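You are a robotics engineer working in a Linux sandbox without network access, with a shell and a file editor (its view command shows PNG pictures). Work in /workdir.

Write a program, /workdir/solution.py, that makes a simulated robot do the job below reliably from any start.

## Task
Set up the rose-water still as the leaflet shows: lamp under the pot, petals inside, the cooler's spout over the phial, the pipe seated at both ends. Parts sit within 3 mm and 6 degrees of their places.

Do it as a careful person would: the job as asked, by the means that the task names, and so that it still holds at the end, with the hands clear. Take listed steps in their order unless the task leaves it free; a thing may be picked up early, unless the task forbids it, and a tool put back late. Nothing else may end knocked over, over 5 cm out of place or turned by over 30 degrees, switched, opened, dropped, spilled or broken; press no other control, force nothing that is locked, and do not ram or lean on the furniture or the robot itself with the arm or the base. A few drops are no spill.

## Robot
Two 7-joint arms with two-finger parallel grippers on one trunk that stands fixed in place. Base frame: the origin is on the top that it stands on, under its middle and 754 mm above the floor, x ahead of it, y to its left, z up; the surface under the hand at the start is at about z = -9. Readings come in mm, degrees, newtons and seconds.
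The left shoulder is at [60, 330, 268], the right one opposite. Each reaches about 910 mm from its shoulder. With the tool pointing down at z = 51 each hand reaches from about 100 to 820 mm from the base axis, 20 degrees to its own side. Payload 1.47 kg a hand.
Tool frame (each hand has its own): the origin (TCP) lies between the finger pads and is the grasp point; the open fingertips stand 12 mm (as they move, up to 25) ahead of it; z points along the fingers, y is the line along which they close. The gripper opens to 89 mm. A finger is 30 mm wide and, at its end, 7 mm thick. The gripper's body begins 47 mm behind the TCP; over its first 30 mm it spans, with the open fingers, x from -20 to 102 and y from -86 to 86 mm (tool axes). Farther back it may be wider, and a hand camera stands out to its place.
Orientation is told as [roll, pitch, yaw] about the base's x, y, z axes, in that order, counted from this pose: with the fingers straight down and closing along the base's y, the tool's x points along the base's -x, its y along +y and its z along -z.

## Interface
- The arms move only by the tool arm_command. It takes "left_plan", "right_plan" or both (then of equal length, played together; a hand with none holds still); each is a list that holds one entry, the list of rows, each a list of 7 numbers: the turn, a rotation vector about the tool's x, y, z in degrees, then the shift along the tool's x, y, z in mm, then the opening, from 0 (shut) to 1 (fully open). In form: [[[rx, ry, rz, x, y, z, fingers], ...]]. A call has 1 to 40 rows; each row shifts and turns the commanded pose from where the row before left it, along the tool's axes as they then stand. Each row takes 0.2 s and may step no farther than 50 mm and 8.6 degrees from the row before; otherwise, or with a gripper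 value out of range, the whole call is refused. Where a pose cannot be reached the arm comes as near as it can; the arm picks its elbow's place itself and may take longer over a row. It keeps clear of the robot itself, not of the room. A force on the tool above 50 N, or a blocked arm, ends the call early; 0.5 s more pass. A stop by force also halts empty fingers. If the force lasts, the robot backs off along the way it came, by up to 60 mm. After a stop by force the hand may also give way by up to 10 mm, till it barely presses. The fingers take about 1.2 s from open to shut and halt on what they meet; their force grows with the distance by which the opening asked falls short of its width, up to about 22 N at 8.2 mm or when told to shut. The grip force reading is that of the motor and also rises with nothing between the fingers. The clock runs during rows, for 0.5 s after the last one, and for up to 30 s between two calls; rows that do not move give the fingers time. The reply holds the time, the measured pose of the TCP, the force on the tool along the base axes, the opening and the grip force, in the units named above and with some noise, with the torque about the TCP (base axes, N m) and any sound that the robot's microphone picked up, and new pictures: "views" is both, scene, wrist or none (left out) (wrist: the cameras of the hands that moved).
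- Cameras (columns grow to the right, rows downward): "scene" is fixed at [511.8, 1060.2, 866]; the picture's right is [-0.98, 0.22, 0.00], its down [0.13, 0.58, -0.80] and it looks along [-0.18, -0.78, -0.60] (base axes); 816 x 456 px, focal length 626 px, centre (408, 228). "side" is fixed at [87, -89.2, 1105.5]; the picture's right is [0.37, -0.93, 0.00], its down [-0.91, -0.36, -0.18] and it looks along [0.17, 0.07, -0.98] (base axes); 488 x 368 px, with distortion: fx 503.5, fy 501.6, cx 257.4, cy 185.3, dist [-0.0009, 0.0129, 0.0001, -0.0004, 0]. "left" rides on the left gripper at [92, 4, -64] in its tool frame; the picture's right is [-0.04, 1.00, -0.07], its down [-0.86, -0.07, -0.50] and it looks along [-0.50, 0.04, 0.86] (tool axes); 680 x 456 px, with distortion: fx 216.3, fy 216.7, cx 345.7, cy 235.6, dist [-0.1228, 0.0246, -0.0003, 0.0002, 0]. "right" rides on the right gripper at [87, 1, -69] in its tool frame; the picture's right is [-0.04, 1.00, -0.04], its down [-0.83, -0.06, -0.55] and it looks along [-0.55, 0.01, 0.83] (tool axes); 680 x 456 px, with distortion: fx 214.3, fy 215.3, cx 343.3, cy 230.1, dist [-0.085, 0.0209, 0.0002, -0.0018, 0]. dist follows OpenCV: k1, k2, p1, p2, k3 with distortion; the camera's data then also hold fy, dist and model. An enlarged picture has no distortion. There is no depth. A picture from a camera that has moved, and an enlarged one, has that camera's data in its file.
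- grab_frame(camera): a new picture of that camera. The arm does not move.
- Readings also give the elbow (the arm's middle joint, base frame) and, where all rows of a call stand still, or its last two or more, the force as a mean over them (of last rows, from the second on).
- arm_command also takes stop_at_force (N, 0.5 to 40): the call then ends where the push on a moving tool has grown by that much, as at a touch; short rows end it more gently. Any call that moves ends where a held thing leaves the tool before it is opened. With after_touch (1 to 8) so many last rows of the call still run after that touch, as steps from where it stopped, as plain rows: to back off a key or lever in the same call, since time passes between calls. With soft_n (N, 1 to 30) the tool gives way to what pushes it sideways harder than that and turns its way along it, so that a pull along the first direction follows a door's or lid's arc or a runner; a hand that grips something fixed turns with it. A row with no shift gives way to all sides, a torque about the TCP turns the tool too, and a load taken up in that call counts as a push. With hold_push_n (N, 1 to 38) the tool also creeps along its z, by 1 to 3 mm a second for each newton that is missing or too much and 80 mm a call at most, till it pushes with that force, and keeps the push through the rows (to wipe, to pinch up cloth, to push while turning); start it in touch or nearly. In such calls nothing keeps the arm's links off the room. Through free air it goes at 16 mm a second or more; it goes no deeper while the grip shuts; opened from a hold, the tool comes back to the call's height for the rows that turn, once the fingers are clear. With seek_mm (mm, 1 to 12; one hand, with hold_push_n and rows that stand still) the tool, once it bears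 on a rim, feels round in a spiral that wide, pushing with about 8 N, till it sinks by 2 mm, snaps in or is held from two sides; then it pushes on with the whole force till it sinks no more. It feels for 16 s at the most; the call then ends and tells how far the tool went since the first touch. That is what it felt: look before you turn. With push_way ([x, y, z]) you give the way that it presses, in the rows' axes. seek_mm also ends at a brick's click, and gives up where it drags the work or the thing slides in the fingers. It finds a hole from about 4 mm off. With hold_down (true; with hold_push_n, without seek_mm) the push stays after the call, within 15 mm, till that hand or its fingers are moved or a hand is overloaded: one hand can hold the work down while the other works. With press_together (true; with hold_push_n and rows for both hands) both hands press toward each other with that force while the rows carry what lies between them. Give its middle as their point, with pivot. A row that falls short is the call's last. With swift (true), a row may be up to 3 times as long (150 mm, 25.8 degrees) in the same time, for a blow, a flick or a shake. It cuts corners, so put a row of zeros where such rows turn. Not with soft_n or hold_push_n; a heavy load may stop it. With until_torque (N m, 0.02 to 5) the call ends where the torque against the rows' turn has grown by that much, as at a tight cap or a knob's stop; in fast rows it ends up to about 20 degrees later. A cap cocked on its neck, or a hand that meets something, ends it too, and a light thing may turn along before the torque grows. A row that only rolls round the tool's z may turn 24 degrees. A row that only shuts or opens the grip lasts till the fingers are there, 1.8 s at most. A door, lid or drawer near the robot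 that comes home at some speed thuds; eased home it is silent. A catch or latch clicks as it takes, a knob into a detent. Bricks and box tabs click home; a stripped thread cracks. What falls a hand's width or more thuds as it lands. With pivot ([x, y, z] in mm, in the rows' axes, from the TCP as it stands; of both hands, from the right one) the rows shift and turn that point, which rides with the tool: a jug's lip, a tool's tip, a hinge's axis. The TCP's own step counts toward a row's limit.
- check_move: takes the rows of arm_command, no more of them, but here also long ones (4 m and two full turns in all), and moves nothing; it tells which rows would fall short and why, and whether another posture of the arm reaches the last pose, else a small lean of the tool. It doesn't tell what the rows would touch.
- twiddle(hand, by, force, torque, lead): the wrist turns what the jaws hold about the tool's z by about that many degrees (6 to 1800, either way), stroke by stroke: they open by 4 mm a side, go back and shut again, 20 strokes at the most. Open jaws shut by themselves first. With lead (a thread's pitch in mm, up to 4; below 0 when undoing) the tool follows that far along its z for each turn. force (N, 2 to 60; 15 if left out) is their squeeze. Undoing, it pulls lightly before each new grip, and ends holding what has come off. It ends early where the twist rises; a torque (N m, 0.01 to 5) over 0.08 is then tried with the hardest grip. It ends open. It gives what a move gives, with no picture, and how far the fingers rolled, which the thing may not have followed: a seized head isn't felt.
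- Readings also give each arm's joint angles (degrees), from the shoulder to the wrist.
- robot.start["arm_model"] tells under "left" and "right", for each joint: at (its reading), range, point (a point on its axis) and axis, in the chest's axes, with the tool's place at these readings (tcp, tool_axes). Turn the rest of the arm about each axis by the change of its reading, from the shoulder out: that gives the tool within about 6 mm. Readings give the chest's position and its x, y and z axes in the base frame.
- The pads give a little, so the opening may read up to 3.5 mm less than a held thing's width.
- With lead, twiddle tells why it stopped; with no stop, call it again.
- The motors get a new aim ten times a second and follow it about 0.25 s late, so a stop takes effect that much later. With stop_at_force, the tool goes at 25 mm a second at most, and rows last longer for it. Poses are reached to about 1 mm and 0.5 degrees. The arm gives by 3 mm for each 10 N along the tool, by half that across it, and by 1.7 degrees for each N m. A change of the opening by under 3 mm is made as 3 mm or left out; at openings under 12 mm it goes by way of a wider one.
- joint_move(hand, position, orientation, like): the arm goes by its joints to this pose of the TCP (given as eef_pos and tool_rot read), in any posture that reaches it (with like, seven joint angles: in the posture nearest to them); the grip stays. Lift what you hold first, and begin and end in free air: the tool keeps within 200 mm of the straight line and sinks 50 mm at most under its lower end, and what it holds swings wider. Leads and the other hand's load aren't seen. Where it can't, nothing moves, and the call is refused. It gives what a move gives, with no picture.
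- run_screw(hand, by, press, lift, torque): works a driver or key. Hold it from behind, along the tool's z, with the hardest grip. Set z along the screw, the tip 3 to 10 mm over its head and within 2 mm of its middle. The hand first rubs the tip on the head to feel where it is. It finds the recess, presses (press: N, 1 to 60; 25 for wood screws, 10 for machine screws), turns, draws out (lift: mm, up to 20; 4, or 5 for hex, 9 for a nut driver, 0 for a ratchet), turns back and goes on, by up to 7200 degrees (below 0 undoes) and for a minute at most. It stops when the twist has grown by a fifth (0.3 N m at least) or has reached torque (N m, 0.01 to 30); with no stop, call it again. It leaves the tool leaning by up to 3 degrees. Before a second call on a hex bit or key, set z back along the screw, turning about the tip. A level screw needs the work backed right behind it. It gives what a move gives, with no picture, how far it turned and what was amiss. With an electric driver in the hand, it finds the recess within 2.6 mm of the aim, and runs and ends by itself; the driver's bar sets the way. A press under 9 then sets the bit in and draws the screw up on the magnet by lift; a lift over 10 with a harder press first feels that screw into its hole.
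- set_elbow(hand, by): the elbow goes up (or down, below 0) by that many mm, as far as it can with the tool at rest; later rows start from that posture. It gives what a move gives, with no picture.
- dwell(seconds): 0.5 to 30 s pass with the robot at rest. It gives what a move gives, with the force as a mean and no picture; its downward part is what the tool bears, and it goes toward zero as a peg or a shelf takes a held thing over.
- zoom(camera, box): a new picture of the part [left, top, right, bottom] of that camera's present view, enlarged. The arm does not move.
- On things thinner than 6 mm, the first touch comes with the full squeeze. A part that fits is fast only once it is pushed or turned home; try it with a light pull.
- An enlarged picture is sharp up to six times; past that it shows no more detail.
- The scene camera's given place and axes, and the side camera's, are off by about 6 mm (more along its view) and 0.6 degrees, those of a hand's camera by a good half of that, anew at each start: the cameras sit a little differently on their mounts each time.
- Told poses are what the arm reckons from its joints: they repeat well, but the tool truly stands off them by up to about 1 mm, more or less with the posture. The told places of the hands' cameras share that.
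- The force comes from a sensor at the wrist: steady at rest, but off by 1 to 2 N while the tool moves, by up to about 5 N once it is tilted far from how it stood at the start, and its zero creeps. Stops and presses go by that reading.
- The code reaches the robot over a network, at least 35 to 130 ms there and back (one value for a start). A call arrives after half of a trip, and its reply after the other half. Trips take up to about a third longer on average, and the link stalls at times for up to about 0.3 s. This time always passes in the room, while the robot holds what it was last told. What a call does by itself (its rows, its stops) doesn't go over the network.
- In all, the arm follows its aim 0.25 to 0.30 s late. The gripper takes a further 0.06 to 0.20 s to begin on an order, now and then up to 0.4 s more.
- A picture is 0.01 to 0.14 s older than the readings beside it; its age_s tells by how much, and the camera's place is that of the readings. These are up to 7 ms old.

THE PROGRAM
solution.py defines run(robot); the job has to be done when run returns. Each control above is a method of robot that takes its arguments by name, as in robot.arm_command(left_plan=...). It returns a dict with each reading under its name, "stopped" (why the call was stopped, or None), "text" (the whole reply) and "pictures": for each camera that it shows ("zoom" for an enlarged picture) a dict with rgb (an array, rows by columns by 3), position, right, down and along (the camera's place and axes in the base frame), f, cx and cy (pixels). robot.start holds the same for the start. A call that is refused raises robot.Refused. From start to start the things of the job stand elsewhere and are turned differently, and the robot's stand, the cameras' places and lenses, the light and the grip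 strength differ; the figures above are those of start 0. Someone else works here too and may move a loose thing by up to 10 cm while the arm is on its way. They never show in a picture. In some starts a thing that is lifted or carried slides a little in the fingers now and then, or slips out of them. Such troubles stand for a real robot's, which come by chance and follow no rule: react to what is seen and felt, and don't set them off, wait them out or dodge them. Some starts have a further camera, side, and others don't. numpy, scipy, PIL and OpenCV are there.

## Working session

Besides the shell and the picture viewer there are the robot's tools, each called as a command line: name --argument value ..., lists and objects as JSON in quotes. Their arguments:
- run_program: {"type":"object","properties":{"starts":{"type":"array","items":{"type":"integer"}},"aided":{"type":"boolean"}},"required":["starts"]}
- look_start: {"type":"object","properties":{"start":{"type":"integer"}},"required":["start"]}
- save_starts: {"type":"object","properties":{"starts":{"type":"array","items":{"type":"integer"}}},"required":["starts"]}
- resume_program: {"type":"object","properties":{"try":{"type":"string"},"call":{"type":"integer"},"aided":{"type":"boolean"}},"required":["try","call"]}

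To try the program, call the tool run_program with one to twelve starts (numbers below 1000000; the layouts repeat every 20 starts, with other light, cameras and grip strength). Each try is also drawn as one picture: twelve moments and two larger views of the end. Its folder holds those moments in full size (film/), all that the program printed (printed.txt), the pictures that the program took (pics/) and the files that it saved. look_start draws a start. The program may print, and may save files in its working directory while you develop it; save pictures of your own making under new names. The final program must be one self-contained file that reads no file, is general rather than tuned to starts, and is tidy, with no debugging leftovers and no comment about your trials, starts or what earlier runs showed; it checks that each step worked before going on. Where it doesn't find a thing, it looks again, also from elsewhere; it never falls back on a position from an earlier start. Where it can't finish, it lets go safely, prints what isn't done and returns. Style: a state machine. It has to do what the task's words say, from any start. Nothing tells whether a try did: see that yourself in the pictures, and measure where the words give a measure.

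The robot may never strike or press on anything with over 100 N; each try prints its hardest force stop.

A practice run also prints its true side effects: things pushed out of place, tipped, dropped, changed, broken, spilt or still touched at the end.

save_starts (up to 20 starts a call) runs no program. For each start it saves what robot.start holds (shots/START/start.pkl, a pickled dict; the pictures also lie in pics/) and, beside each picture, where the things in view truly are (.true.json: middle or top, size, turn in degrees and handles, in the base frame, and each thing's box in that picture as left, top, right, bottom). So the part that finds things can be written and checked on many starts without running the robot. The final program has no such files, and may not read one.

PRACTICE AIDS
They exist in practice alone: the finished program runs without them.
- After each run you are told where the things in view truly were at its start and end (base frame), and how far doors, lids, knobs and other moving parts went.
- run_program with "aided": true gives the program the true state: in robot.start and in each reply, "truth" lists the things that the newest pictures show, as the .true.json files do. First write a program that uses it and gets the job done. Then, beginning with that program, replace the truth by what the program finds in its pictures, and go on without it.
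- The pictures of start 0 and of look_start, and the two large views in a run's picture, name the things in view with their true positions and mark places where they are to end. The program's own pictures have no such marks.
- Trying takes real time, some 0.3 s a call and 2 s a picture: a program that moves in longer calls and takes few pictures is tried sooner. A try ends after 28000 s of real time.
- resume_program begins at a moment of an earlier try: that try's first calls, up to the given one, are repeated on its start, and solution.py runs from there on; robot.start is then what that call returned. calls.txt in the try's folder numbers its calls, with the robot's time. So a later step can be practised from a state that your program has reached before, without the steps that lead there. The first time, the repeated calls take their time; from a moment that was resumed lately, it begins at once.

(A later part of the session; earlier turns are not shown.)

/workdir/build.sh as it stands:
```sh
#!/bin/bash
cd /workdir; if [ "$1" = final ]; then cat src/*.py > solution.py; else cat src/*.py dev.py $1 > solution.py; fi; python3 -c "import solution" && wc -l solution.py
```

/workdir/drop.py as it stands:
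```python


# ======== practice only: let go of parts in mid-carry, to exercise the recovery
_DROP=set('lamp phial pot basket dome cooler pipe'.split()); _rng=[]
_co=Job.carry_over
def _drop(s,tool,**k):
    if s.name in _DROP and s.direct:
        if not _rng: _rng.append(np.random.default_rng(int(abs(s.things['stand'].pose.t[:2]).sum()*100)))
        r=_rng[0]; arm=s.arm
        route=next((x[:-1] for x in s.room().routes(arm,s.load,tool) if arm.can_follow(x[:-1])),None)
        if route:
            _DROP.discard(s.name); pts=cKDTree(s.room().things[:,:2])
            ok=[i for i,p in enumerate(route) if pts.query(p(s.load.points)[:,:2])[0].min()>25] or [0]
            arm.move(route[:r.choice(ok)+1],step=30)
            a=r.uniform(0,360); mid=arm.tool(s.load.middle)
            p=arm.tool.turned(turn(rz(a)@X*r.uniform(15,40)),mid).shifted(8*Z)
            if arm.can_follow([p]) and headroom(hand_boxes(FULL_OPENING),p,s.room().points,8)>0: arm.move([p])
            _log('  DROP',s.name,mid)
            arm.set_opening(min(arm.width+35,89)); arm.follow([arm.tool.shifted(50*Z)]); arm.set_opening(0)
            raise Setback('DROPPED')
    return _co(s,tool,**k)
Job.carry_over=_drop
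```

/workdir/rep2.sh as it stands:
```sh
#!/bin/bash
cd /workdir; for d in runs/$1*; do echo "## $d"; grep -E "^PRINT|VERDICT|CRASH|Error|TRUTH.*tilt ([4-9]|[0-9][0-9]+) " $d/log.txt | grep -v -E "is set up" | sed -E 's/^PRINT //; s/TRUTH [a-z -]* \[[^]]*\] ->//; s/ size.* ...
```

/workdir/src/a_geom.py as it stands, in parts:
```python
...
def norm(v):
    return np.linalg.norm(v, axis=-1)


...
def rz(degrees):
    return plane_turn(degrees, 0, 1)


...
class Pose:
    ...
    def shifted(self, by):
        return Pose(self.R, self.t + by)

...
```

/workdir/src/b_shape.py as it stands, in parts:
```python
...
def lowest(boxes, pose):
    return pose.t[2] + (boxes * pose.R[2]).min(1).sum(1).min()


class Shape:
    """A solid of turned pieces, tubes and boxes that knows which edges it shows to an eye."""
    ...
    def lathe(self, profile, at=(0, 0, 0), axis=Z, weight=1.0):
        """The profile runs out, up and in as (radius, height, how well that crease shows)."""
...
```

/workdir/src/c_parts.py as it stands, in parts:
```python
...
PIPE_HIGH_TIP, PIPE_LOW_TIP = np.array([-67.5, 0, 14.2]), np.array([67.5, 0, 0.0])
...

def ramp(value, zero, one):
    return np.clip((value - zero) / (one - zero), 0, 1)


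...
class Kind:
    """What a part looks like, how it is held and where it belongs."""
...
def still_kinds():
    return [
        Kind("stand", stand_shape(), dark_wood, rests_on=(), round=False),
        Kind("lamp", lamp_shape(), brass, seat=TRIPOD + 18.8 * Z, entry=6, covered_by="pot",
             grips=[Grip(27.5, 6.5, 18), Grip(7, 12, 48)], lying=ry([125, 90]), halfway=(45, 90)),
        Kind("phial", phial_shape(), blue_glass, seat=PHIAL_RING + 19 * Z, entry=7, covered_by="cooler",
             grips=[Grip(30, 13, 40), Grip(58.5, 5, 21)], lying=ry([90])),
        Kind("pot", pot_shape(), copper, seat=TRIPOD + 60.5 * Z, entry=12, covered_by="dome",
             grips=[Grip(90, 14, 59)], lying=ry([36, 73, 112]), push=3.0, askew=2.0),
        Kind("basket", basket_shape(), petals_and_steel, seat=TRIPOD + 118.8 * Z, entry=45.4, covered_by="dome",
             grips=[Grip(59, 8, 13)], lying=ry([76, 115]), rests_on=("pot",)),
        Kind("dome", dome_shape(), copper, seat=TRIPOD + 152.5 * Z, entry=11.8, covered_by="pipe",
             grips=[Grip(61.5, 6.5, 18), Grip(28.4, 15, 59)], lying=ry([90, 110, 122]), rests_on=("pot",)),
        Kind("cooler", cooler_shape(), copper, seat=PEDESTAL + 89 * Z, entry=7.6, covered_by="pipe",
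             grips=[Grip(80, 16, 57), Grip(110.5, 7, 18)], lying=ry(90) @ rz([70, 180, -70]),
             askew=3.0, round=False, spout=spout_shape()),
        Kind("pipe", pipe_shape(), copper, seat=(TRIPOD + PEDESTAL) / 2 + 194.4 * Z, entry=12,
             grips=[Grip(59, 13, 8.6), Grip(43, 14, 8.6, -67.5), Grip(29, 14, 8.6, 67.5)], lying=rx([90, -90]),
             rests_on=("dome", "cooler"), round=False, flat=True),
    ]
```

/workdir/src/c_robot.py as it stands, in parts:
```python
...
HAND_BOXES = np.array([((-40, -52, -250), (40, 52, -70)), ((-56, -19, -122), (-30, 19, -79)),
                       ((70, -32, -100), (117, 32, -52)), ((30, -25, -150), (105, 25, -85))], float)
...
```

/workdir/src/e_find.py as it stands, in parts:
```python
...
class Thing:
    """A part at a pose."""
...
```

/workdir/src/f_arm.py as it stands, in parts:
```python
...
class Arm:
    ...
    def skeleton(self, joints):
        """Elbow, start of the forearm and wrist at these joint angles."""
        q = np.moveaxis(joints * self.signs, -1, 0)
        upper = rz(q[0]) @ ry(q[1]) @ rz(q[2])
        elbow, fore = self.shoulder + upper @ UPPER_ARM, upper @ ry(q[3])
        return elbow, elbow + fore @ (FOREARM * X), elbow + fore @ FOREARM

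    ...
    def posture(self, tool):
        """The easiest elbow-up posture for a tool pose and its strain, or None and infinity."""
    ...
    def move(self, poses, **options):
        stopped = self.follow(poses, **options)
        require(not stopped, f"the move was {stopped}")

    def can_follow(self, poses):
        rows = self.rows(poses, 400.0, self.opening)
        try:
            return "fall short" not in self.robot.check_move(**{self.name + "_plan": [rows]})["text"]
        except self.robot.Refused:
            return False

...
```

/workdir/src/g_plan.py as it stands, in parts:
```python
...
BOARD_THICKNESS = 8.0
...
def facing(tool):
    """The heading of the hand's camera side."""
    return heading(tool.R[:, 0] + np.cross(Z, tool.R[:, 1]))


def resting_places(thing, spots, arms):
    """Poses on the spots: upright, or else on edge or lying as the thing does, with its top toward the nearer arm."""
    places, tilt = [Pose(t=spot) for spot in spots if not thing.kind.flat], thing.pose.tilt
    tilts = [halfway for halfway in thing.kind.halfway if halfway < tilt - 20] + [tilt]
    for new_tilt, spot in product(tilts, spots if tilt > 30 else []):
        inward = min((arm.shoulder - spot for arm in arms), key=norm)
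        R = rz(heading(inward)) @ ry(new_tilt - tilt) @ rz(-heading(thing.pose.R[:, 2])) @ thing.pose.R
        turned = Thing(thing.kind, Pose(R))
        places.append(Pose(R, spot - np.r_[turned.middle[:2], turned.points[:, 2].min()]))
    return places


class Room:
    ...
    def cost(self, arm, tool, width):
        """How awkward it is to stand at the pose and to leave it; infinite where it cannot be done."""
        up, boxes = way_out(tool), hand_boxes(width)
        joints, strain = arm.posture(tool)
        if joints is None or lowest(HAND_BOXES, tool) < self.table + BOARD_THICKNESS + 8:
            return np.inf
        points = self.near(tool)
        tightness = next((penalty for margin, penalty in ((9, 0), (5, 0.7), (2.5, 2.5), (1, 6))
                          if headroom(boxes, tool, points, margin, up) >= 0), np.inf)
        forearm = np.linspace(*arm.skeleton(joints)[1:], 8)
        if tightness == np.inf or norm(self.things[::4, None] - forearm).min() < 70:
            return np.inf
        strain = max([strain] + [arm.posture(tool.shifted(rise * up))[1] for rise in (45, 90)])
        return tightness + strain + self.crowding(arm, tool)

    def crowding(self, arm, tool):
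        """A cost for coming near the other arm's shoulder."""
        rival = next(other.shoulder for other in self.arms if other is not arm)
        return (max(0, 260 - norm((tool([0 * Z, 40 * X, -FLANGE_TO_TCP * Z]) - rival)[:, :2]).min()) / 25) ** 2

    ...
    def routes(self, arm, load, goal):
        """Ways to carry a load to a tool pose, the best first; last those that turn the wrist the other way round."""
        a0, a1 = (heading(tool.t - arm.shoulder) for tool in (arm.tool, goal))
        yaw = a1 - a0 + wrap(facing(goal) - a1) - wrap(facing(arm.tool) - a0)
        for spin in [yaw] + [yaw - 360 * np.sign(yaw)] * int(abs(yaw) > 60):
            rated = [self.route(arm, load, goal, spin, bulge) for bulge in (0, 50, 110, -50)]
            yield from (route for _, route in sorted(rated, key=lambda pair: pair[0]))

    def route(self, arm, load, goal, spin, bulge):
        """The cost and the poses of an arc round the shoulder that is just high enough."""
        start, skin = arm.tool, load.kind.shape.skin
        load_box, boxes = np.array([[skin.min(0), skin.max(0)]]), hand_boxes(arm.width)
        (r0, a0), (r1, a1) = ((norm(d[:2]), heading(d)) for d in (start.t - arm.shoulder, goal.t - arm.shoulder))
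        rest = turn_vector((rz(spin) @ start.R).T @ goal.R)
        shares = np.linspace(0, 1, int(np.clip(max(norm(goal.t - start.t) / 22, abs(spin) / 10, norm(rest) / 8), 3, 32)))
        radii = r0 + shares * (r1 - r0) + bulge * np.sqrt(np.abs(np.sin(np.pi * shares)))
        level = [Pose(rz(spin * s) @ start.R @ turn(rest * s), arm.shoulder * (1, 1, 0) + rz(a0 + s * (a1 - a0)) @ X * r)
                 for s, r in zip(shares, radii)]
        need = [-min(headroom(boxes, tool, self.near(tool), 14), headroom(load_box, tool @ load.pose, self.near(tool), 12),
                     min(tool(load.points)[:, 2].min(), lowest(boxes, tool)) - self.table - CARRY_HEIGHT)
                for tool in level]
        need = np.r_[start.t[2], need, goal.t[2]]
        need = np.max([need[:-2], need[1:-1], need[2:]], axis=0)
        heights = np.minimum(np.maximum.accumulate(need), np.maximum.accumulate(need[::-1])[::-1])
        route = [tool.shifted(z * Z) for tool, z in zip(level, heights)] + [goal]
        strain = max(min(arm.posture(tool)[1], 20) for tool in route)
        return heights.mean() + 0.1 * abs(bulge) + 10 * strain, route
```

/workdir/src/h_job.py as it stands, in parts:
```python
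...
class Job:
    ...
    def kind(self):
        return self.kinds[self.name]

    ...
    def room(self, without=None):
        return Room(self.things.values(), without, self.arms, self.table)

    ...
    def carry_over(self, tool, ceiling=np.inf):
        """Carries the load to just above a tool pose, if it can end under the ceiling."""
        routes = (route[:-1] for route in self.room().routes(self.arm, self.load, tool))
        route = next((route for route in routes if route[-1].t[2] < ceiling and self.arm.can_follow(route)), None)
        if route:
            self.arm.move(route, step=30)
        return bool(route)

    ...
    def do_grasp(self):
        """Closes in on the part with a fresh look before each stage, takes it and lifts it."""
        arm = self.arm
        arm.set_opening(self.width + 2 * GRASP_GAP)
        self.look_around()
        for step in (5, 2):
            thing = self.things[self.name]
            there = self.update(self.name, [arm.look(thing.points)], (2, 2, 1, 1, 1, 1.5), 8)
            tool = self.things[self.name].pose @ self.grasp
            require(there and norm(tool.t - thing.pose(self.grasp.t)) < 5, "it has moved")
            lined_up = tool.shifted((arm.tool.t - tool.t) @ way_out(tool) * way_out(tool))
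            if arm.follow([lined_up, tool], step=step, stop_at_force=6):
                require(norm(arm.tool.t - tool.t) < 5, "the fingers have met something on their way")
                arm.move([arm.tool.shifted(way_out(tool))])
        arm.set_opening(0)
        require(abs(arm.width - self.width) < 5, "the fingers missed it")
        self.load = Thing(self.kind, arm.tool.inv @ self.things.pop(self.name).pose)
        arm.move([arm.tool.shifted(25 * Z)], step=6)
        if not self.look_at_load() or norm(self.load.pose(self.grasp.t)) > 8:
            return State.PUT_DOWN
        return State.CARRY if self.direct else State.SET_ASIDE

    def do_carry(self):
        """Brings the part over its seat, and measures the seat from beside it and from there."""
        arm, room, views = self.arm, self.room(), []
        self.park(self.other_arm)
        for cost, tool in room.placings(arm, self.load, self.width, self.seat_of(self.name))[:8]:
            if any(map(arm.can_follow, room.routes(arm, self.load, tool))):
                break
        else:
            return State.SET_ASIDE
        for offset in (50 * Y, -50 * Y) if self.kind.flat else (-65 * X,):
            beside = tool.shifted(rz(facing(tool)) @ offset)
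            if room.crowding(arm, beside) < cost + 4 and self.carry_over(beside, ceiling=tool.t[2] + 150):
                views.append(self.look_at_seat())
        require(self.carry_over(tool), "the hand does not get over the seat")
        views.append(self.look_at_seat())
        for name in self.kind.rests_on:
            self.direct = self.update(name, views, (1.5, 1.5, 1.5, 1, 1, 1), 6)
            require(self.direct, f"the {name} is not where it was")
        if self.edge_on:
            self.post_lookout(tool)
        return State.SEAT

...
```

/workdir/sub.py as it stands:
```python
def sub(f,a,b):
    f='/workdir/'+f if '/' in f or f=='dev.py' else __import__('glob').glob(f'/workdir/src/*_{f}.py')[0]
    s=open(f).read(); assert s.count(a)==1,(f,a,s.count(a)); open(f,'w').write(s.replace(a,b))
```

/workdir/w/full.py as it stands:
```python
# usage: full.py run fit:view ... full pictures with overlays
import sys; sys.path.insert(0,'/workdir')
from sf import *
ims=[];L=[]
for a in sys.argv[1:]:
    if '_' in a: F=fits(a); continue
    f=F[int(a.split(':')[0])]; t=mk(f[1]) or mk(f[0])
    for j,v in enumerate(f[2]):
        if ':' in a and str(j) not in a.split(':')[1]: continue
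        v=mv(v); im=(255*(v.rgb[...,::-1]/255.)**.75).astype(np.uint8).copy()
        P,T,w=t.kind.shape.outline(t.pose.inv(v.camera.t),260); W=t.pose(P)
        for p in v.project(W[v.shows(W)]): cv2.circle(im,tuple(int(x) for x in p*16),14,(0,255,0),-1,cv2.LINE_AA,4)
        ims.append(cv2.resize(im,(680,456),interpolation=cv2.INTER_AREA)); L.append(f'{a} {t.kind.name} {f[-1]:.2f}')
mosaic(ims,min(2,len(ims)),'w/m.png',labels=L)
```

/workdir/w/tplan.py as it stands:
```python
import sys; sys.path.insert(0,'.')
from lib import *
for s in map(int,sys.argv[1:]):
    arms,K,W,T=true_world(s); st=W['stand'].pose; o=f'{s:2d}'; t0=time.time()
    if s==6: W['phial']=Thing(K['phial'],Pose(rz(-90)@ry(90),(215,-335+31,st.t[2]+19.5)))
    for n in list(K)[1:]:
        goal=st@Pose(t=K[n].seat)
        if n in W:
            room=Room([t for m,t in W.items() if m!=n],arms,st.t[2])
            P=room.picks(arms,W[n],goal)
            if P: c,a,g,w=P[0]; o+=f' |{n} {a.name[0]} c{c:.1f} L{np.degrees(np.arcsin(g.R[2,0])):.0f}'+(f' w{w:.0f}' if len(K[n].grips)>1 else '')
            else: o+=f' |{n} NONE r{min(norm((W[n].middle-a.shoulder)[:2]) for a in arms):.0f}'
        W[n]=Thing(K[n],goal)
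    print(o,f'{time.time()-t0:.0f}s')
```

```bash
cd /workdir && ./rep2.sh 022 30 | grep -v DROPPED
```

```text
## runs/022_start82
lamp: no longer where last seen: lamp
   [171, -201, 15] yaw 110 tilt 90
   [259, -229, 22] yaw 117 tilt 90
   [474, 155, 51] yaw -89 tilt 73
pot: it is no longer where it was
pot: the fingers have met something on their way
   [219, 342, 28] yaw -104 tilt 111
dome: it is no longer where it was
   [383, 150, 20] yaw -118 tilt 110
dome: the pot is not where it was
   [380, 145, 20] yaw -117 tilt 110
dome: it does not sink into its seat
   [419, -144, 14] yaw -119 tilt 91
pipe: the fingers have met something on their way
pipe: it does not sink into its seat
   [296, -43, 208] yaw -180 tilt 7
pipe: it does not seem to sit in its place
VERDICT lamp:1/0 phial:0.9/0 pot:0.6/1 basket:0.9/1 dome:1.1/1 cooler:0.6/1 pipe:0.5/1 OK t=1826.2
## runs/022_start83
   [278, -108, 21] yaw -98 tilt 90
   [420, -360, 13] yaw 85 tilt 90
   [283, 200, 50] yaw 122 tilt 73
pot: it is no longer where it was
basket: it is no longer where it was
   [417, -99, 6] yaw -103 tilt 90
      3 pipe: the fingers have met something on their way
VERDICT lamp:1.6/0 phial:1.2/0 pot:1.5/0 basket:1/0 dome:1.4/0 cooler:1.7/1 pipe:0.6/0 OK t=1190.1
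## runs/022_start84
stand: cannot find the stand
lamp: no longer where last seen: lamp
   [169, -283, 12] yaw 92 tilt 90
   [278, -271, 20] yaw 106 tilt 90
   [195, -62, 12] yaw 153 tilt 90
   [558, 619, 39] yaw 19 tilt 113
pot: it is no longer where it was
      2 pot: cannot find: pot
   [561, 621, 39] yaw 23 tilt 108
   [568, 630, 39] yaw 20 tilt 113
   [560, 626, 39] yaw 21 tilt 113
pot: it is no longer where it was
      4 pot: cannot find: pot
Not done, not in place: pot, basket, dome, cooler, pipe.
VERDICT lamp:0.3/0 phial:1.1/0 pot:601.7/113 basket:361.2/0 dome:283.3/0 cooler:261.5/28 pipe:339.8/111 BAD t=
## runs/022_start85
   [483, 47, 38] yaw 50 tilt 113
pot: it is no longer where it was
      8 pot: no hand can take it where it is
Not done, not in place: pot, basket, dome, cooler, pipe.
VERDICT lamp:1.5/0 phial:1.2/0 pot:131.3/113 basket:370.4/0 dome:339.8/0 cooler:255.6/178 pipe:298.1/106 BAD t
## runs/022_start87
   [302, 423, 31] yaw -56 tilt 111
dome: it is no longer where it was
dome: the pot is not where it was
   [402, 359, 30] yaw 76 tilt 110
dome: the pot is not where it was
   [403, 447, 31] yaw 89 tilt 111
   [414, -112, 11] yaw -93 tilt 90
      3 pipe: the fingers have met something on their way
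pipe: it has moved
      5 pipe: the fingers have met something on their way
Not done, not in place: pipe.
VERDICT lamp:1.3/0 phial:2.1/0 pot:0.7/1 basket:1.8/1 dome:2.5/1 cooler:1.1/1 pipe:335/90 BAD t=1268.2
## runs/022_start88
lamp: no longer where last seen: lamp
   [214, 197, 26] yaw -157 tilt 76
basket: it is no longer where it was
   [249, 261, 33] yaw 75 tilt 111
dome: it is no longer where it was
   [356, -250, 42] yaw -89 tilt 4
   [355, -250, 43] yaw -89 tilt 8
dome: the pot is not where it was
   [399, 289, 33] yaw 101 tilt 110
   [256, -183, 12] yaw -69 tilt 90
pipe: it is no longer where it was
   [416, -107, 5] yaw 121 tilt 91
   [409, -108, 5] yaw 117 tilt 91
   [358, -235, 13] yaw 100 tilt 91
pipe: the cooler is not where it was
   [415, -107, 5] yaw 134 tilt 91
VERDICT lamp:1/0 phial:1.5/0 pot:0.5/1 basket:1.3/1 dome:2.3/1 cooler:1.2/1 pipe:1.6/1 OK t=1312.2
```

```bash
cd /workdir && L=runs/022_start88/log.txt; n=$(grep -n "TRUTH swan.*tilt 4 " $L | cut -d: -f1); sed -n "$((n-9)),$((n+14))p" $L | grep -v "search#" | cut -c1-170; echo; grep -B8 "cannot find the stand" runs/022_start84/log.txt | cut -c1-170; for s in 82 84 88; do grep -B7 -m1 "no longer where last seen: lamp" runs/022_start$s/log.txt | grep -E "lamp" | cut -c1-150; done; for s in 82 87 88; do grep -B1 -E "the (pot|cooler) is not where" runs/022_start$s/log.txt | grep fit | cut -c1-100; done
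```

```text
  fit#176 dome 1 q 0.88 dx [ 0.14 -1.83  0.22 -0.01 -0.   -0.01]  at [275.5  242.46  42.82] tilt 110.7 
  follow l 2 -> [226.8 282.5  43.6] err [0.03 0.44 0.68] 0.3d w 32.8 F [ 1.  -0.7  0.9] 
  fit#177 dome 1 q 0.89 dx [0.35 0.09 0.14 0.26 0.42 0.14]  at [275.92 242.58  42.75] tilt 110.2 
  follow l 2 -> [226.9 282.5  43.5] err [-0.2   0.45  0.11] 0.3d w 32.8 F [ 1.3 -0.7  0.6] 
  follow l 2 -> [226.9 282.5  43.5] err [-0.13  0.29  0.07] 0.2d w 16.8 F [ 1.  -0.7  0.6] 
  follow l 1 -> [227.1 282.3  68.8] err [ 0.2 -0.2  0.3] 0.0d w 16.8 F [ 0.8 -0.7 -0.2] 
  fit#178 dome 1 q 0.88 dx [-0.61  0.08  0.77 -0.02  0.17  0.04]  at [-63.23  -0.25  -8.07] tilt 60.4 
  fit#179 dome 1 q 0.87 dx [-0.66  0.09  0.81 -0.02  0.21  0.03]  at [-63.3   -0.23  -8.02] tilt 60.5 
== CARRY dome t=781.1 real=1064
  TRUTH swan-neck pipe [358.0, -250.0, 42.0] -> [356.0, -250.0, 42.0] yaw -89.0 tilt 4 size [140.0, 10.0, 69.0]
  follow l 14 -> [355.2  23.6 241.5] err [-1.01 -1.81  2.54] 0.5d w 16.8 F [-1.9  4.5 -2.1] 
  TRUTH swan-neck pipe [356.0, -250.0, 42.0] -> [355.0, -250.0, 43.0] yaw -89.0 tilt 8 size [140.0, 10.0, 69.0]
  follow l 3 -> [330.4  86.1 247.5] err [-0.5   0.82 -1.99] 0.6d w 16.8 F [-1.6  4.8 -2.1] 
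  fit#180 pot 2 q 0.00 dx [0. 0. 0. 0. 0. 0.] [0. 0. 0. 0.] at [324.77 107.35  56.99] tilt 1.0 
PRINT dome: the pot is not where it was
== RECOVER dome t=794.4 real=1090
  follow l 1 -> [330.4  86.1 261.3] err [ 0.    0.   -1.55] 0.7d w 16.8 F [-1.7  4.8 -1.8] 
  fit#181 dome 1 q 0.86 dx [ 0.06  0.1   0.05 -0.    0.15 -0.17]  at [-63.19  -0.07  -7.95] tilt 60.6 
  fit#182 dome 1 q 0.88 dx [ 0.07  0.11  0.06 -0.    0.24 -0.18]  at [-63.2   -0.06  -7.91] tilt 60.7 
== SET_ASIDE dome t=795.8 real=1093
  follow l 14 -> [369.2 298.2  86.5] err [-0.92  0.86 -0.47] 0.4d w 16.8 F [ 1.2 -0.7 -0.3] 
== PUT_DOWN dome t=802.4 real=1105
  follow l 1 -> [368.7 298.1  55.1] err [-0.5  -0.1  -0.35] 0.3d w 16.8 F [ 1.3 -0.7 -0.3] 
  follow l 1 -> [368.6 298.7  43.1] err [-0.6   0.5  15.65] 0.4d w 16.8 F [ 1.2 -0.7  1. ] stopped in row 10 (left hand): the force on the tool changed by as much as was 

  swing r [ 273. -369.  360.]  [ -9. -59.  -0. 141.  -0.  89.   0.]
  swing r [ 184. -710.  398.]  [-69. -14.  -3. 103.  -0.  91.   0.]
  swing l [289. 173. 360.]  [ 34. -48.   1. 136.   0.  81.  -0.]
  swing l [275. 368. 360.]  [ -9. -59.  -0. 141.  -0.  89.   0.]
  search#0 stand 1 0.40 (array([329.4 ,  69.62,  44.89]), 0.9, 161) 51.7s
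  swing l [197.  43. 250.]  [ 64. -36.   1. 147.   0.  64.  -1.]
  swing l [355. 202. 250.]  [ 23. -35.   0. 146.   0.  64.  -0.]
  fit#1 stand 2 q 0.52 dx [-2.41  3.79 -6.48 -0.02 -0.04  0.13] [-0.    0.92 -0.71  0.32] at [327.16  73.35  -5.7 ] tilt 0.0 yaw 161.4
PRINT stand: cannot find the stand
  TRUTH spirit lamp [337.0, 91.0, 15.0] -> [303.0, 133.0, 15.0] yaw 44.0 tilt 0 size [45.0, 45.0, 37.0]
== GRASP lamp t=211.1 real=282
  fit#27 lamp 1 q 0.10 dx [ 1.3   2.02  0.02 -0.75  0.47  0.01]  at [337.4   94.42  -5.26] tilt 0.8 
PRINT lamp: no longer where last seen: lamp
  TRUTH spirit lamp [262.0, 482.0, 20.0] -> [268.0, 435.0, 20.0] yaw -98.0 tilt 0 size [46.0, 46.0, 37.0]
  TRUTH spirit lamp [268.0, 435.0, 20.0] -> [270.0, 417.0, 20.0] yaw -98.0 tilt 0 size [46.0, 46.0, 37.0]
== GRASP lamp t=237.1 real=313
  fit#29 lamp 1 q 0.22 dx [ 0.47 -1.88  0.8  -0.46  1.43 -0.01]  at [261.65 479.78   0.67] tilt 1.5 
PRINT lamp: no longer where last seen: lamp
  TRUTH spirit lamp [231.0, 412.0, 28.0] -> [271.0, 364.0, 28.0] yaw 126.0 tilt 0 size [47.0, 47.0, 38.0]
== GRASP lamp t=143.1 real=237
  fit#14 lamp 1 q 0.23 dx [ 0.58  0.71  0.04 -2.24  0.02 -0.01]  at [231.65 412.59   6.62] tilt 2.1 
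PRINT lamp: no longer where last seen: lamp
  fit#226 pot 2 q 0.45 dx [ 0.53 -0.1   1.38  0.2   0.52  0.01] [0. 0. 0. 0.] at [358.2 -24.8  52. ]
  fit#163 pot 2 q 0.39 dx [ 0.11  0.7   2.01  0.21 -0.08 -0.  ] [0. 0. 0. 0.] at [352.34 171.38  55.
  fit#177 pot 2 q 0.33 dx [-0.02 -0.68 -0.43  0.04 -0.13 -0.  ] [0. 0. 0. 0.] at [352.59 169.49  52.
  fit#180 pot 2 q 0.00 dx [0. 0. 0. 0. 0. 0.] [0. 0. 0. 0.] at [324.77 107.35  56.99] tilt 1.0 
  fit#299 cooler 3 q 0.24 dx [ 0.82  1.28  0.49  0.42  0.04 -0.01] [ 0.   -0.03 -0.02 -0.01  0.01  0
```

```bash
cd /workdir && export OMP_NUM_THREADS=1 && for s in 82 83 87; do grep -B2 "pipe: the fingers have met" runs/022_start$s/log.txt | grep -E "fit#|follow" | sed -E 's/dx \[[^]]*\]//; s/stopped.*//' | paste - - | cut -c1-190 | head -4; done; a=$(grep -B2 -m1 "pipe: the fingers have met" runs/022_start83/log.txt | grep -o "fit#[0-9]*" | cut -c5-); b=$(grep -B2 -m1 "pipe: the fingers have met" runs/022_start87/log.txt | grep -o "fit#[0-9]*" | cut -c5-); python3 w/full.py 022_start83 $a 022_start87 $b 177
```

```text
  fit#326 pipe 1 q 0.67   at [ 448.   -156.3     4.86] tilt 87.7 yaw -118.5	  follow r 2 -> [ 401.4 -126.3   32.3] err [0.29 1.11 5.22] 0.4d w 23.9 F [0.  1.1 0.7] 
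  fit#263 pipe 1 q 0.72   at [387.76 -93.65   3.81] tilt 91.7 yaw -101.5	  follow l 2 -> [ 407.4 -166.    33.2] err [ 0.91 -0.74  8.24] 0.6d w 24.1 F [-0.7  0.3  0.5] 
  fit#274 pipe 1 q 0.93   at [383.19 -92.44   5.79] tilt 91.5 yaw -102.3	  follow l 2 -> [ 438.8 -111.8   52.4] err [ 1.1  -0.18 24.31] 0.2d w 24.1 F [-0.5  1.6  1.3] 
  fit#283 pipe 1 q 0.93   at [382.08 -93.82   5.6 ] tilt 90.5 yaw -102.1	  follow l 2 -> [ 437.5 -112.    53.1] err [ 0.86 -0.47 24.32] 0.3d w 24.1 F [-0.9  1.7  1.3] 
  fit#253 pipe 1 q 0.89   at [ 447.2  -114.88    9.69] tilt 91.2 yaw -92.7	  follow r 2 -> [ 391.3 -118.4   58.2] err [-0.8   0.07 25.86] 0.1d w 24.0 F [-0.8 -0.6  1.1] 
  fit#264 pipe 1 q 0.86   at [ 447.32 -114.19   12.  ] tilt 91.0 yaw -92.5	  follow r 2 -> [ 393.  -115.6   57.7] err [ 0.72  1.16 22.95] 0.1d w 23.6 F [-0.7  0.   1.5] 
  fit#275 pipe 1 q 0.79   at [ 446.16 -113.71   11.04] tilt 89.9 yaw -92.6	  follow l 2 -> [ 392.3 -107.8   50.4] err [ 1.2   0.13 15.05] 0.4d w 22.8 F [ 0.8  0.1 -0.3] 
  fit#297 pipe 1 q 0.94   at [ 447.54 -115.97    9.52] tilt 89.6 yaw -92.8	  follow r 2 -> [ 393.6 -113.2   57.6] err [ 0.87 -0.12 26.91] 0.2d w 23.6 F [-1.2 -0.4  2. ] 
```

View /workdir/w/m.png

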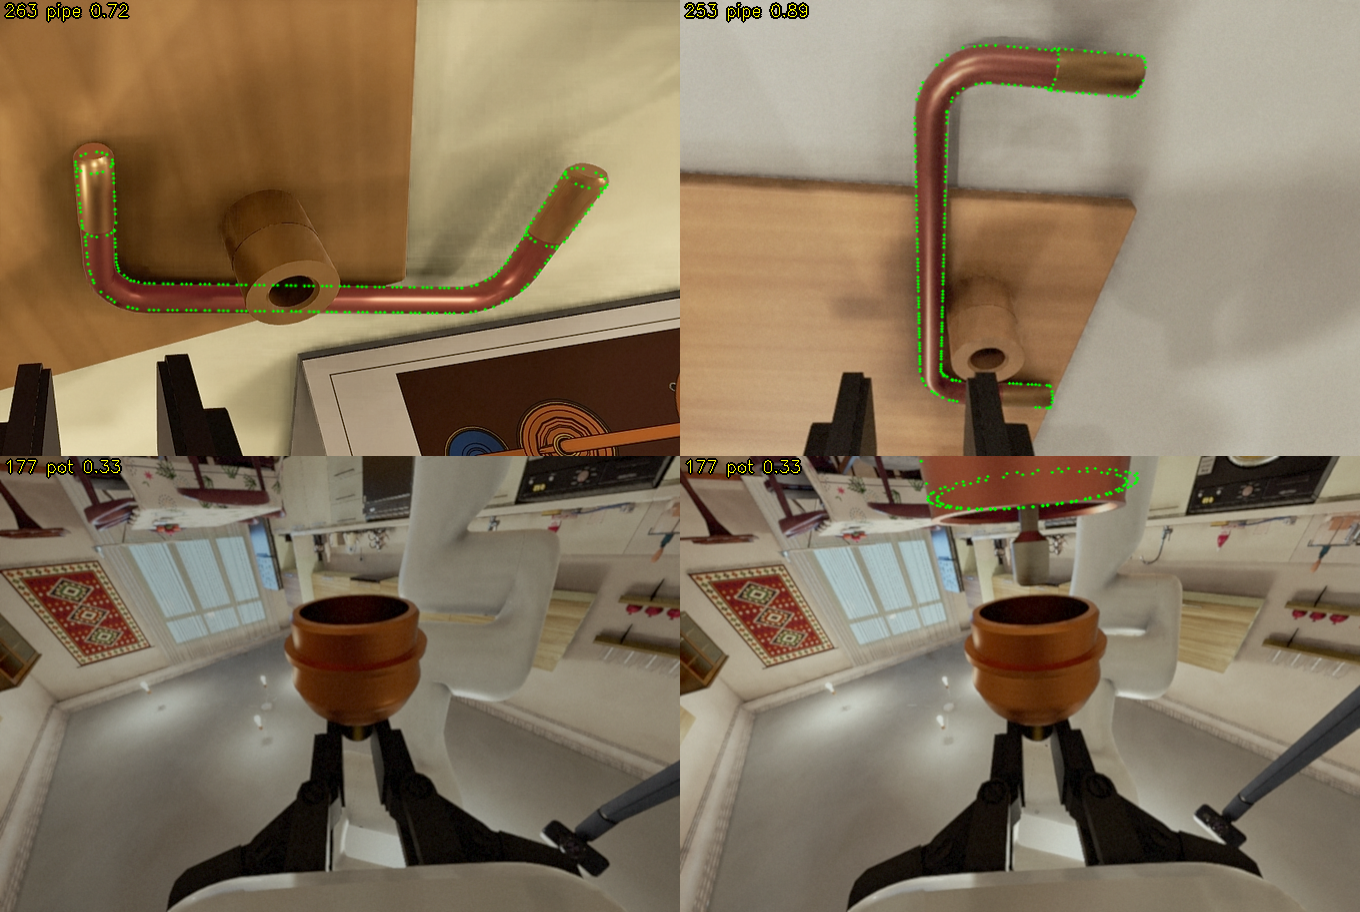

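```bash
cd /workdir && export OMP_NUM_THREADS=1 && python3 - <<'E'
from sub import sub
sub('parts','''def ramp(value''','''def holder_shape():
    """The two posts in which the pipe stands at first."""
    shape = Shape(2.0)
    for tip in (PIPE_HIGH_TIP, PIPE_LOW_TIP):
        shape.lathe([(11.5, -tip[2], 0), (11.5, 15, 0), (0, 15, 0)], tip)
    return shape


def ramp(value''')
sub('parts','''        Kind("lamp",''','''        Kind("holder", holder_shape(), dark_wood, rests_on=(), round=False),
        Kind("lamp",''')
sub('job','''        self.load = Thing(self.kind, arm.tool.inv @ self.things.pop(self.name).pose)
''','''        if self.name == "pipe":
            self.things.setdefault("holder", Thing(self.kinds["holder"], self.things["pipe"].pose))
        self.load = Thing(self.kind, arm.tool.inv @ self.things.pop(self.name).pose)
''')
sub('plan','''        joints, strain = arm.posture(tool)
        if joints is None or lowest(HAND_BOXES, tool) < self.table + BOARD_THICKNESS + 8:
            return np.inf
''','''        if tool.R[2, 2] > 0.15 or lowest(HAND_BOXES, tool) < self.table + BOARD_THICKNESS + 8:
            return np.inf
        joints, strain = arm.posture(tool)
        if joints is None or self.brushes(arm, joints):
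            return np.inf
''')
sub('plan','''        forearm = np.linspace(*arm.skeleton(joints)[1:], 8)
        if tightness == np.inf or norm(self.things[::4, None] - forearm).min() < 70:
            return np.inf
''','''        if tightness == np.inf:
            return np.inf
''')
sub('plan','''    def crowding(self''','''    def brushes(self, arm, joints):
        """Whether the forearm or the wrist comes too near a thing."""
        return norm(self.things[::4, None] - np.linspace(*arm.skeleton(joints)[1:], 8)).min() < 75

    def crowding(self''')
sub('plan','''        route = [tool.shifted(z * Z) for tool, z in zip(level, heights)] + [goal]
        strain = max(min(arm.posture(tool)[1], 20) for tool in route)
        return heights.mean() + 0.1 * abs(bulge) + 10 * strain, route
''','''        for lift in (0, 50, 100, 150):
            route = [tool.shifted((z + lift) * Z) for tool, z in zip(level, heights)]
            postures, strains = zip(*map(arm.posture, route))
            if not any(self.brushes(arm, joints) for joints in postures if joints is not None):
                break
        return heights.mean() + lift + 0.1 * abs(bulge) + 10 * min(max(strains), 20), route
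''')
sub('plan','''        """The cost and the poses of an arc round the shoulder that is just high enough."""''','''        """The cost and the poses of an arc round the shoulder, just high enough, that ends over the goal."""''')
sub('plan','''        """Ways to carry a load to a tool pose, the best''','''        """Ways to carry a load over a tool pose, the best''')
sub('job','''        routes = (route[:-1] for route in self.room().routes(self.arm, self.load, tool))
''','''        routes = self.room().routes(self.arm, self.load, tool)
''')
sub('job','''            if any(map(arm.can_follow, room.routes(arm, self.load, tool))):''','''            if any(arm.can_follow(route + [tool]) for route in room.routes(arm, self.load, tool)):''')
sub('job','''        for offset in (50 * Y, -50 * Y) if self.kind.flat else (-65 * X,):
            beside = tool.shifted(rz(facing(tool)) @ offset)
''','''        for beside in vantages(tool, self.kind):
''')
sub('plan','''def resting_places(''','''def vantages(tool, kind):
    """Poses beside a placing from which the hand's camera sees the seat past the load."""
    if kind.flat:
        offsets = ((0, 50), (0, -50))
    else:
        offsets = ((-65, 0),) if tool.R[2, 2] < -0.75 else ((-45, 70), (-45, -70))
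    return [tool.shifted(rz(facing(tool))[:, :2] @ offset) for offset in offsets]


def resting_places(''')
E
(timeout 500 python3 w/tfall.py dome $(seq 0 19) > w/o1.txt 2>&1 &) ; sed -i 's/Room(\[t for m,t in W.items() if m!=n\],arms/Room(W.values(),n,arms/; s/P=room.picks(arms,W\[n\],goal)/P=sorted(room.picks(arms,W[n],goal),key=lambda p:p[0])/' w/tplan.py; timeout 500 python3 w/tplan.py $(seq 0 19) | sed -E 's/ \|([a-z]{2})[a-z]*/|\1/g'; cat w/o1.txt
```

```text
 0|la l c6.5 L-18 w17|ph r c6.3 L-26 w38|po l c1.2 L0|ba l c1.5 L0|do l c1.2 L0 w17|co r c1.6 L0 w54|pi r c1.7 L-6 w8 16s
 1|la l c3.0 L-10 w17|ph r c6.0 L-18 w39|po l c2.2 L-10|ba l c2.3 L-10|do l c1.0 L0 w17|co r c1.0 L0 w55|pi l c2.4 L-6 w8 11s
 2|la l c7.2 L-18 w17|ph r c4.9 L-18 w20|po l c0.9 L0|ba l c3.6 L-18|do l c1.2 L0 w17|co r c1.2 L0 w54|pi r c2.4 L6 w8 17s
 3|la l c1.6 L0 w18|ph r c2.1 L0 w39|po l c1.2 L0|ba l c2.1 L-10|do l c0.8 L0 w18|co r c1.9 L0 w56|pi r c2.1 L6 w8 10s
 4|la l c2.2 L0 w17|ph r c7.9 L-26 w20|po l c1.5 L0|ba l c1.6 L0|do l c0.9 L0 w17|co r c2.0 L-10 w54|pi r c3.1 L-16 w8 12s
 5|la l c5.5 L-18 w17|ph r c1.9 L-10 w38|po l c1.3 L0|ba l c3.2 L-10|do l c0.9 L0 w17|co r c1.5 L0 w54|pi r c1.9 L6 w8 16s
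 6|la l c2.1 L-10 w18|ph NONE r155|po l c1.2 L0|ba l c3.9 L-18|do l c1.1 L0 w18|co l c3.0 L0 w56|pi r c3.1 L-6 w8 12s
 7|la l c1.6 L0 w17|ph r c5.3 L-18 w20|po l c1.2 L0|ba l c4.1 L-18|do l c1.4 L-10 w17|co r c2.2 L0 w53|pi r c1.7 L6 w8 15s
 8|la l c4.1 L-10 w17|ph r c3.2 L-10 w39|po l c0.8 L0|ba l c3.0 L-10|do l c0.8 L0 w17|co r c1.6 L0 w55|pi r c1.4 L6 w8 16s
 9|la r c8.8 L-18 w17|ph r c1.0 L0 w38|po r c5.2 L-10|ba r c2.2 L0|do r c2.1 L0 w17|co r c0.9 L0 w54|pi r c1.6 L-6 w8 18s
10|la l c4.1 L-10 w17|ph r c6.1 L-26 w37|po l c1.1 L0|ba l c3.4 L-10|do l c0.9 L0 w17|co r c1.6 L0 w53|pi r c1.8 L-6 w8 19s
11|la l c2.6 L-10 w17|ph r c2.4 L-10 w39|po l c1.1 L0|ba l c3.5 L-18|do l c1.0 L0 w17|co r c1.9 L0 w55|pi r c2.0 L6 w8 10s
12|la l c8.9 L-26 w17|ph r c2.7 L-10 w37|po l c0.9 L0|ba l c2.0 L-10|do l c0.8 L0 w17|co r c1.7 L0 w53|pi r c1.8 L6 w8 19s
13|la l c9.6 L-26 w17|ph r c1.7 L0 w38|po l c0.7 L0|ba l c2.2 L-10|do l c0.8 L0 w17|co r c1.6 L0 w55|pi r c1.9 L6 w8 17s
14|la l c4.4 L-10 w17|ph r c2.7 L-10 w37|po l c0.8 L0|ba l c6.4 L-26|do l c1.3 L-10 w17|co r c1.3 L0 w53|pi r c2.1 L-6 w8 16s
15|la l c7.8 L-26 w17|ph r c6.1 L-18 w20|po l c1.0 L0|ba l c2.9 L-10|do l c1.6 L0 w17|co r c1.3 L0 w54|pi r c2.7 L-16 w8 15s
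16|la l c8.3 L10 w17|ph r c1.9 L0 w39|po l c0.8 L0|ba l c2.1 L-10|do l c0.9 L0 w17|co r c1.6 L0 w55|pi r c1.9 L-6 w8 12s
17|la l c2.4 L0 w18|ph r c4.0 L-10 w21|po l c1.0 L0|ba l c2.1 L-10|do l c0.9 L0 w18|co r c1.7 L0 w56|pi r c2.3 L-6 w8 11s
18|la l c7.7 L-10 w17|ph r c7.3 L-18 w20|po l c1.2 L0|ba l c1.6 L0|do l c1.0 L0 w17|co r c1.4 L0 w55|pi r c1.6 L-6 w8 17s
19|la l c7.4 L10 w18|ph r c4.9 L-18 w20|po l c0.9 L0|ba l c5.0 L-18|do l c0.8 L0 w18|co r c1.5 L-10 w55|pi r c1.6 L6 w8 19s
dome 20/20 50s 0:r90 1:l75 2:l60w 3:l45w 4:l90 5:l90 6:l90 7:l26 8:l26w 9:r26w 10:l90 11:r90 12:l26w 13:l90w 14:l90w 15:l90 16:l26 17:l75 18:l90w 19:l90w
```

```bash
cd /workdir && python3 - <<'E'
from sub import sub
sub('./drop.py',"x[:-1] for x in s.room().routes(arm,s.load,tool) if arm.can_follow(x[:-1])","x for x in s.room().routes(arm,s.load,tool) if arm.can_follow(x)")
sub('./drop.py',"            arm.move(route[:r","            if r.random()<.3: ok=list(range(len(route)))[len(route)//2:]\n            arm.move(route[:r")
sub('./drop.py',"r.uniform(15,40)","r.uniform(0,12 if s.name=='pot' else 30)")
E
./build.sh drop.py
```

```text
1859 solution.py
```

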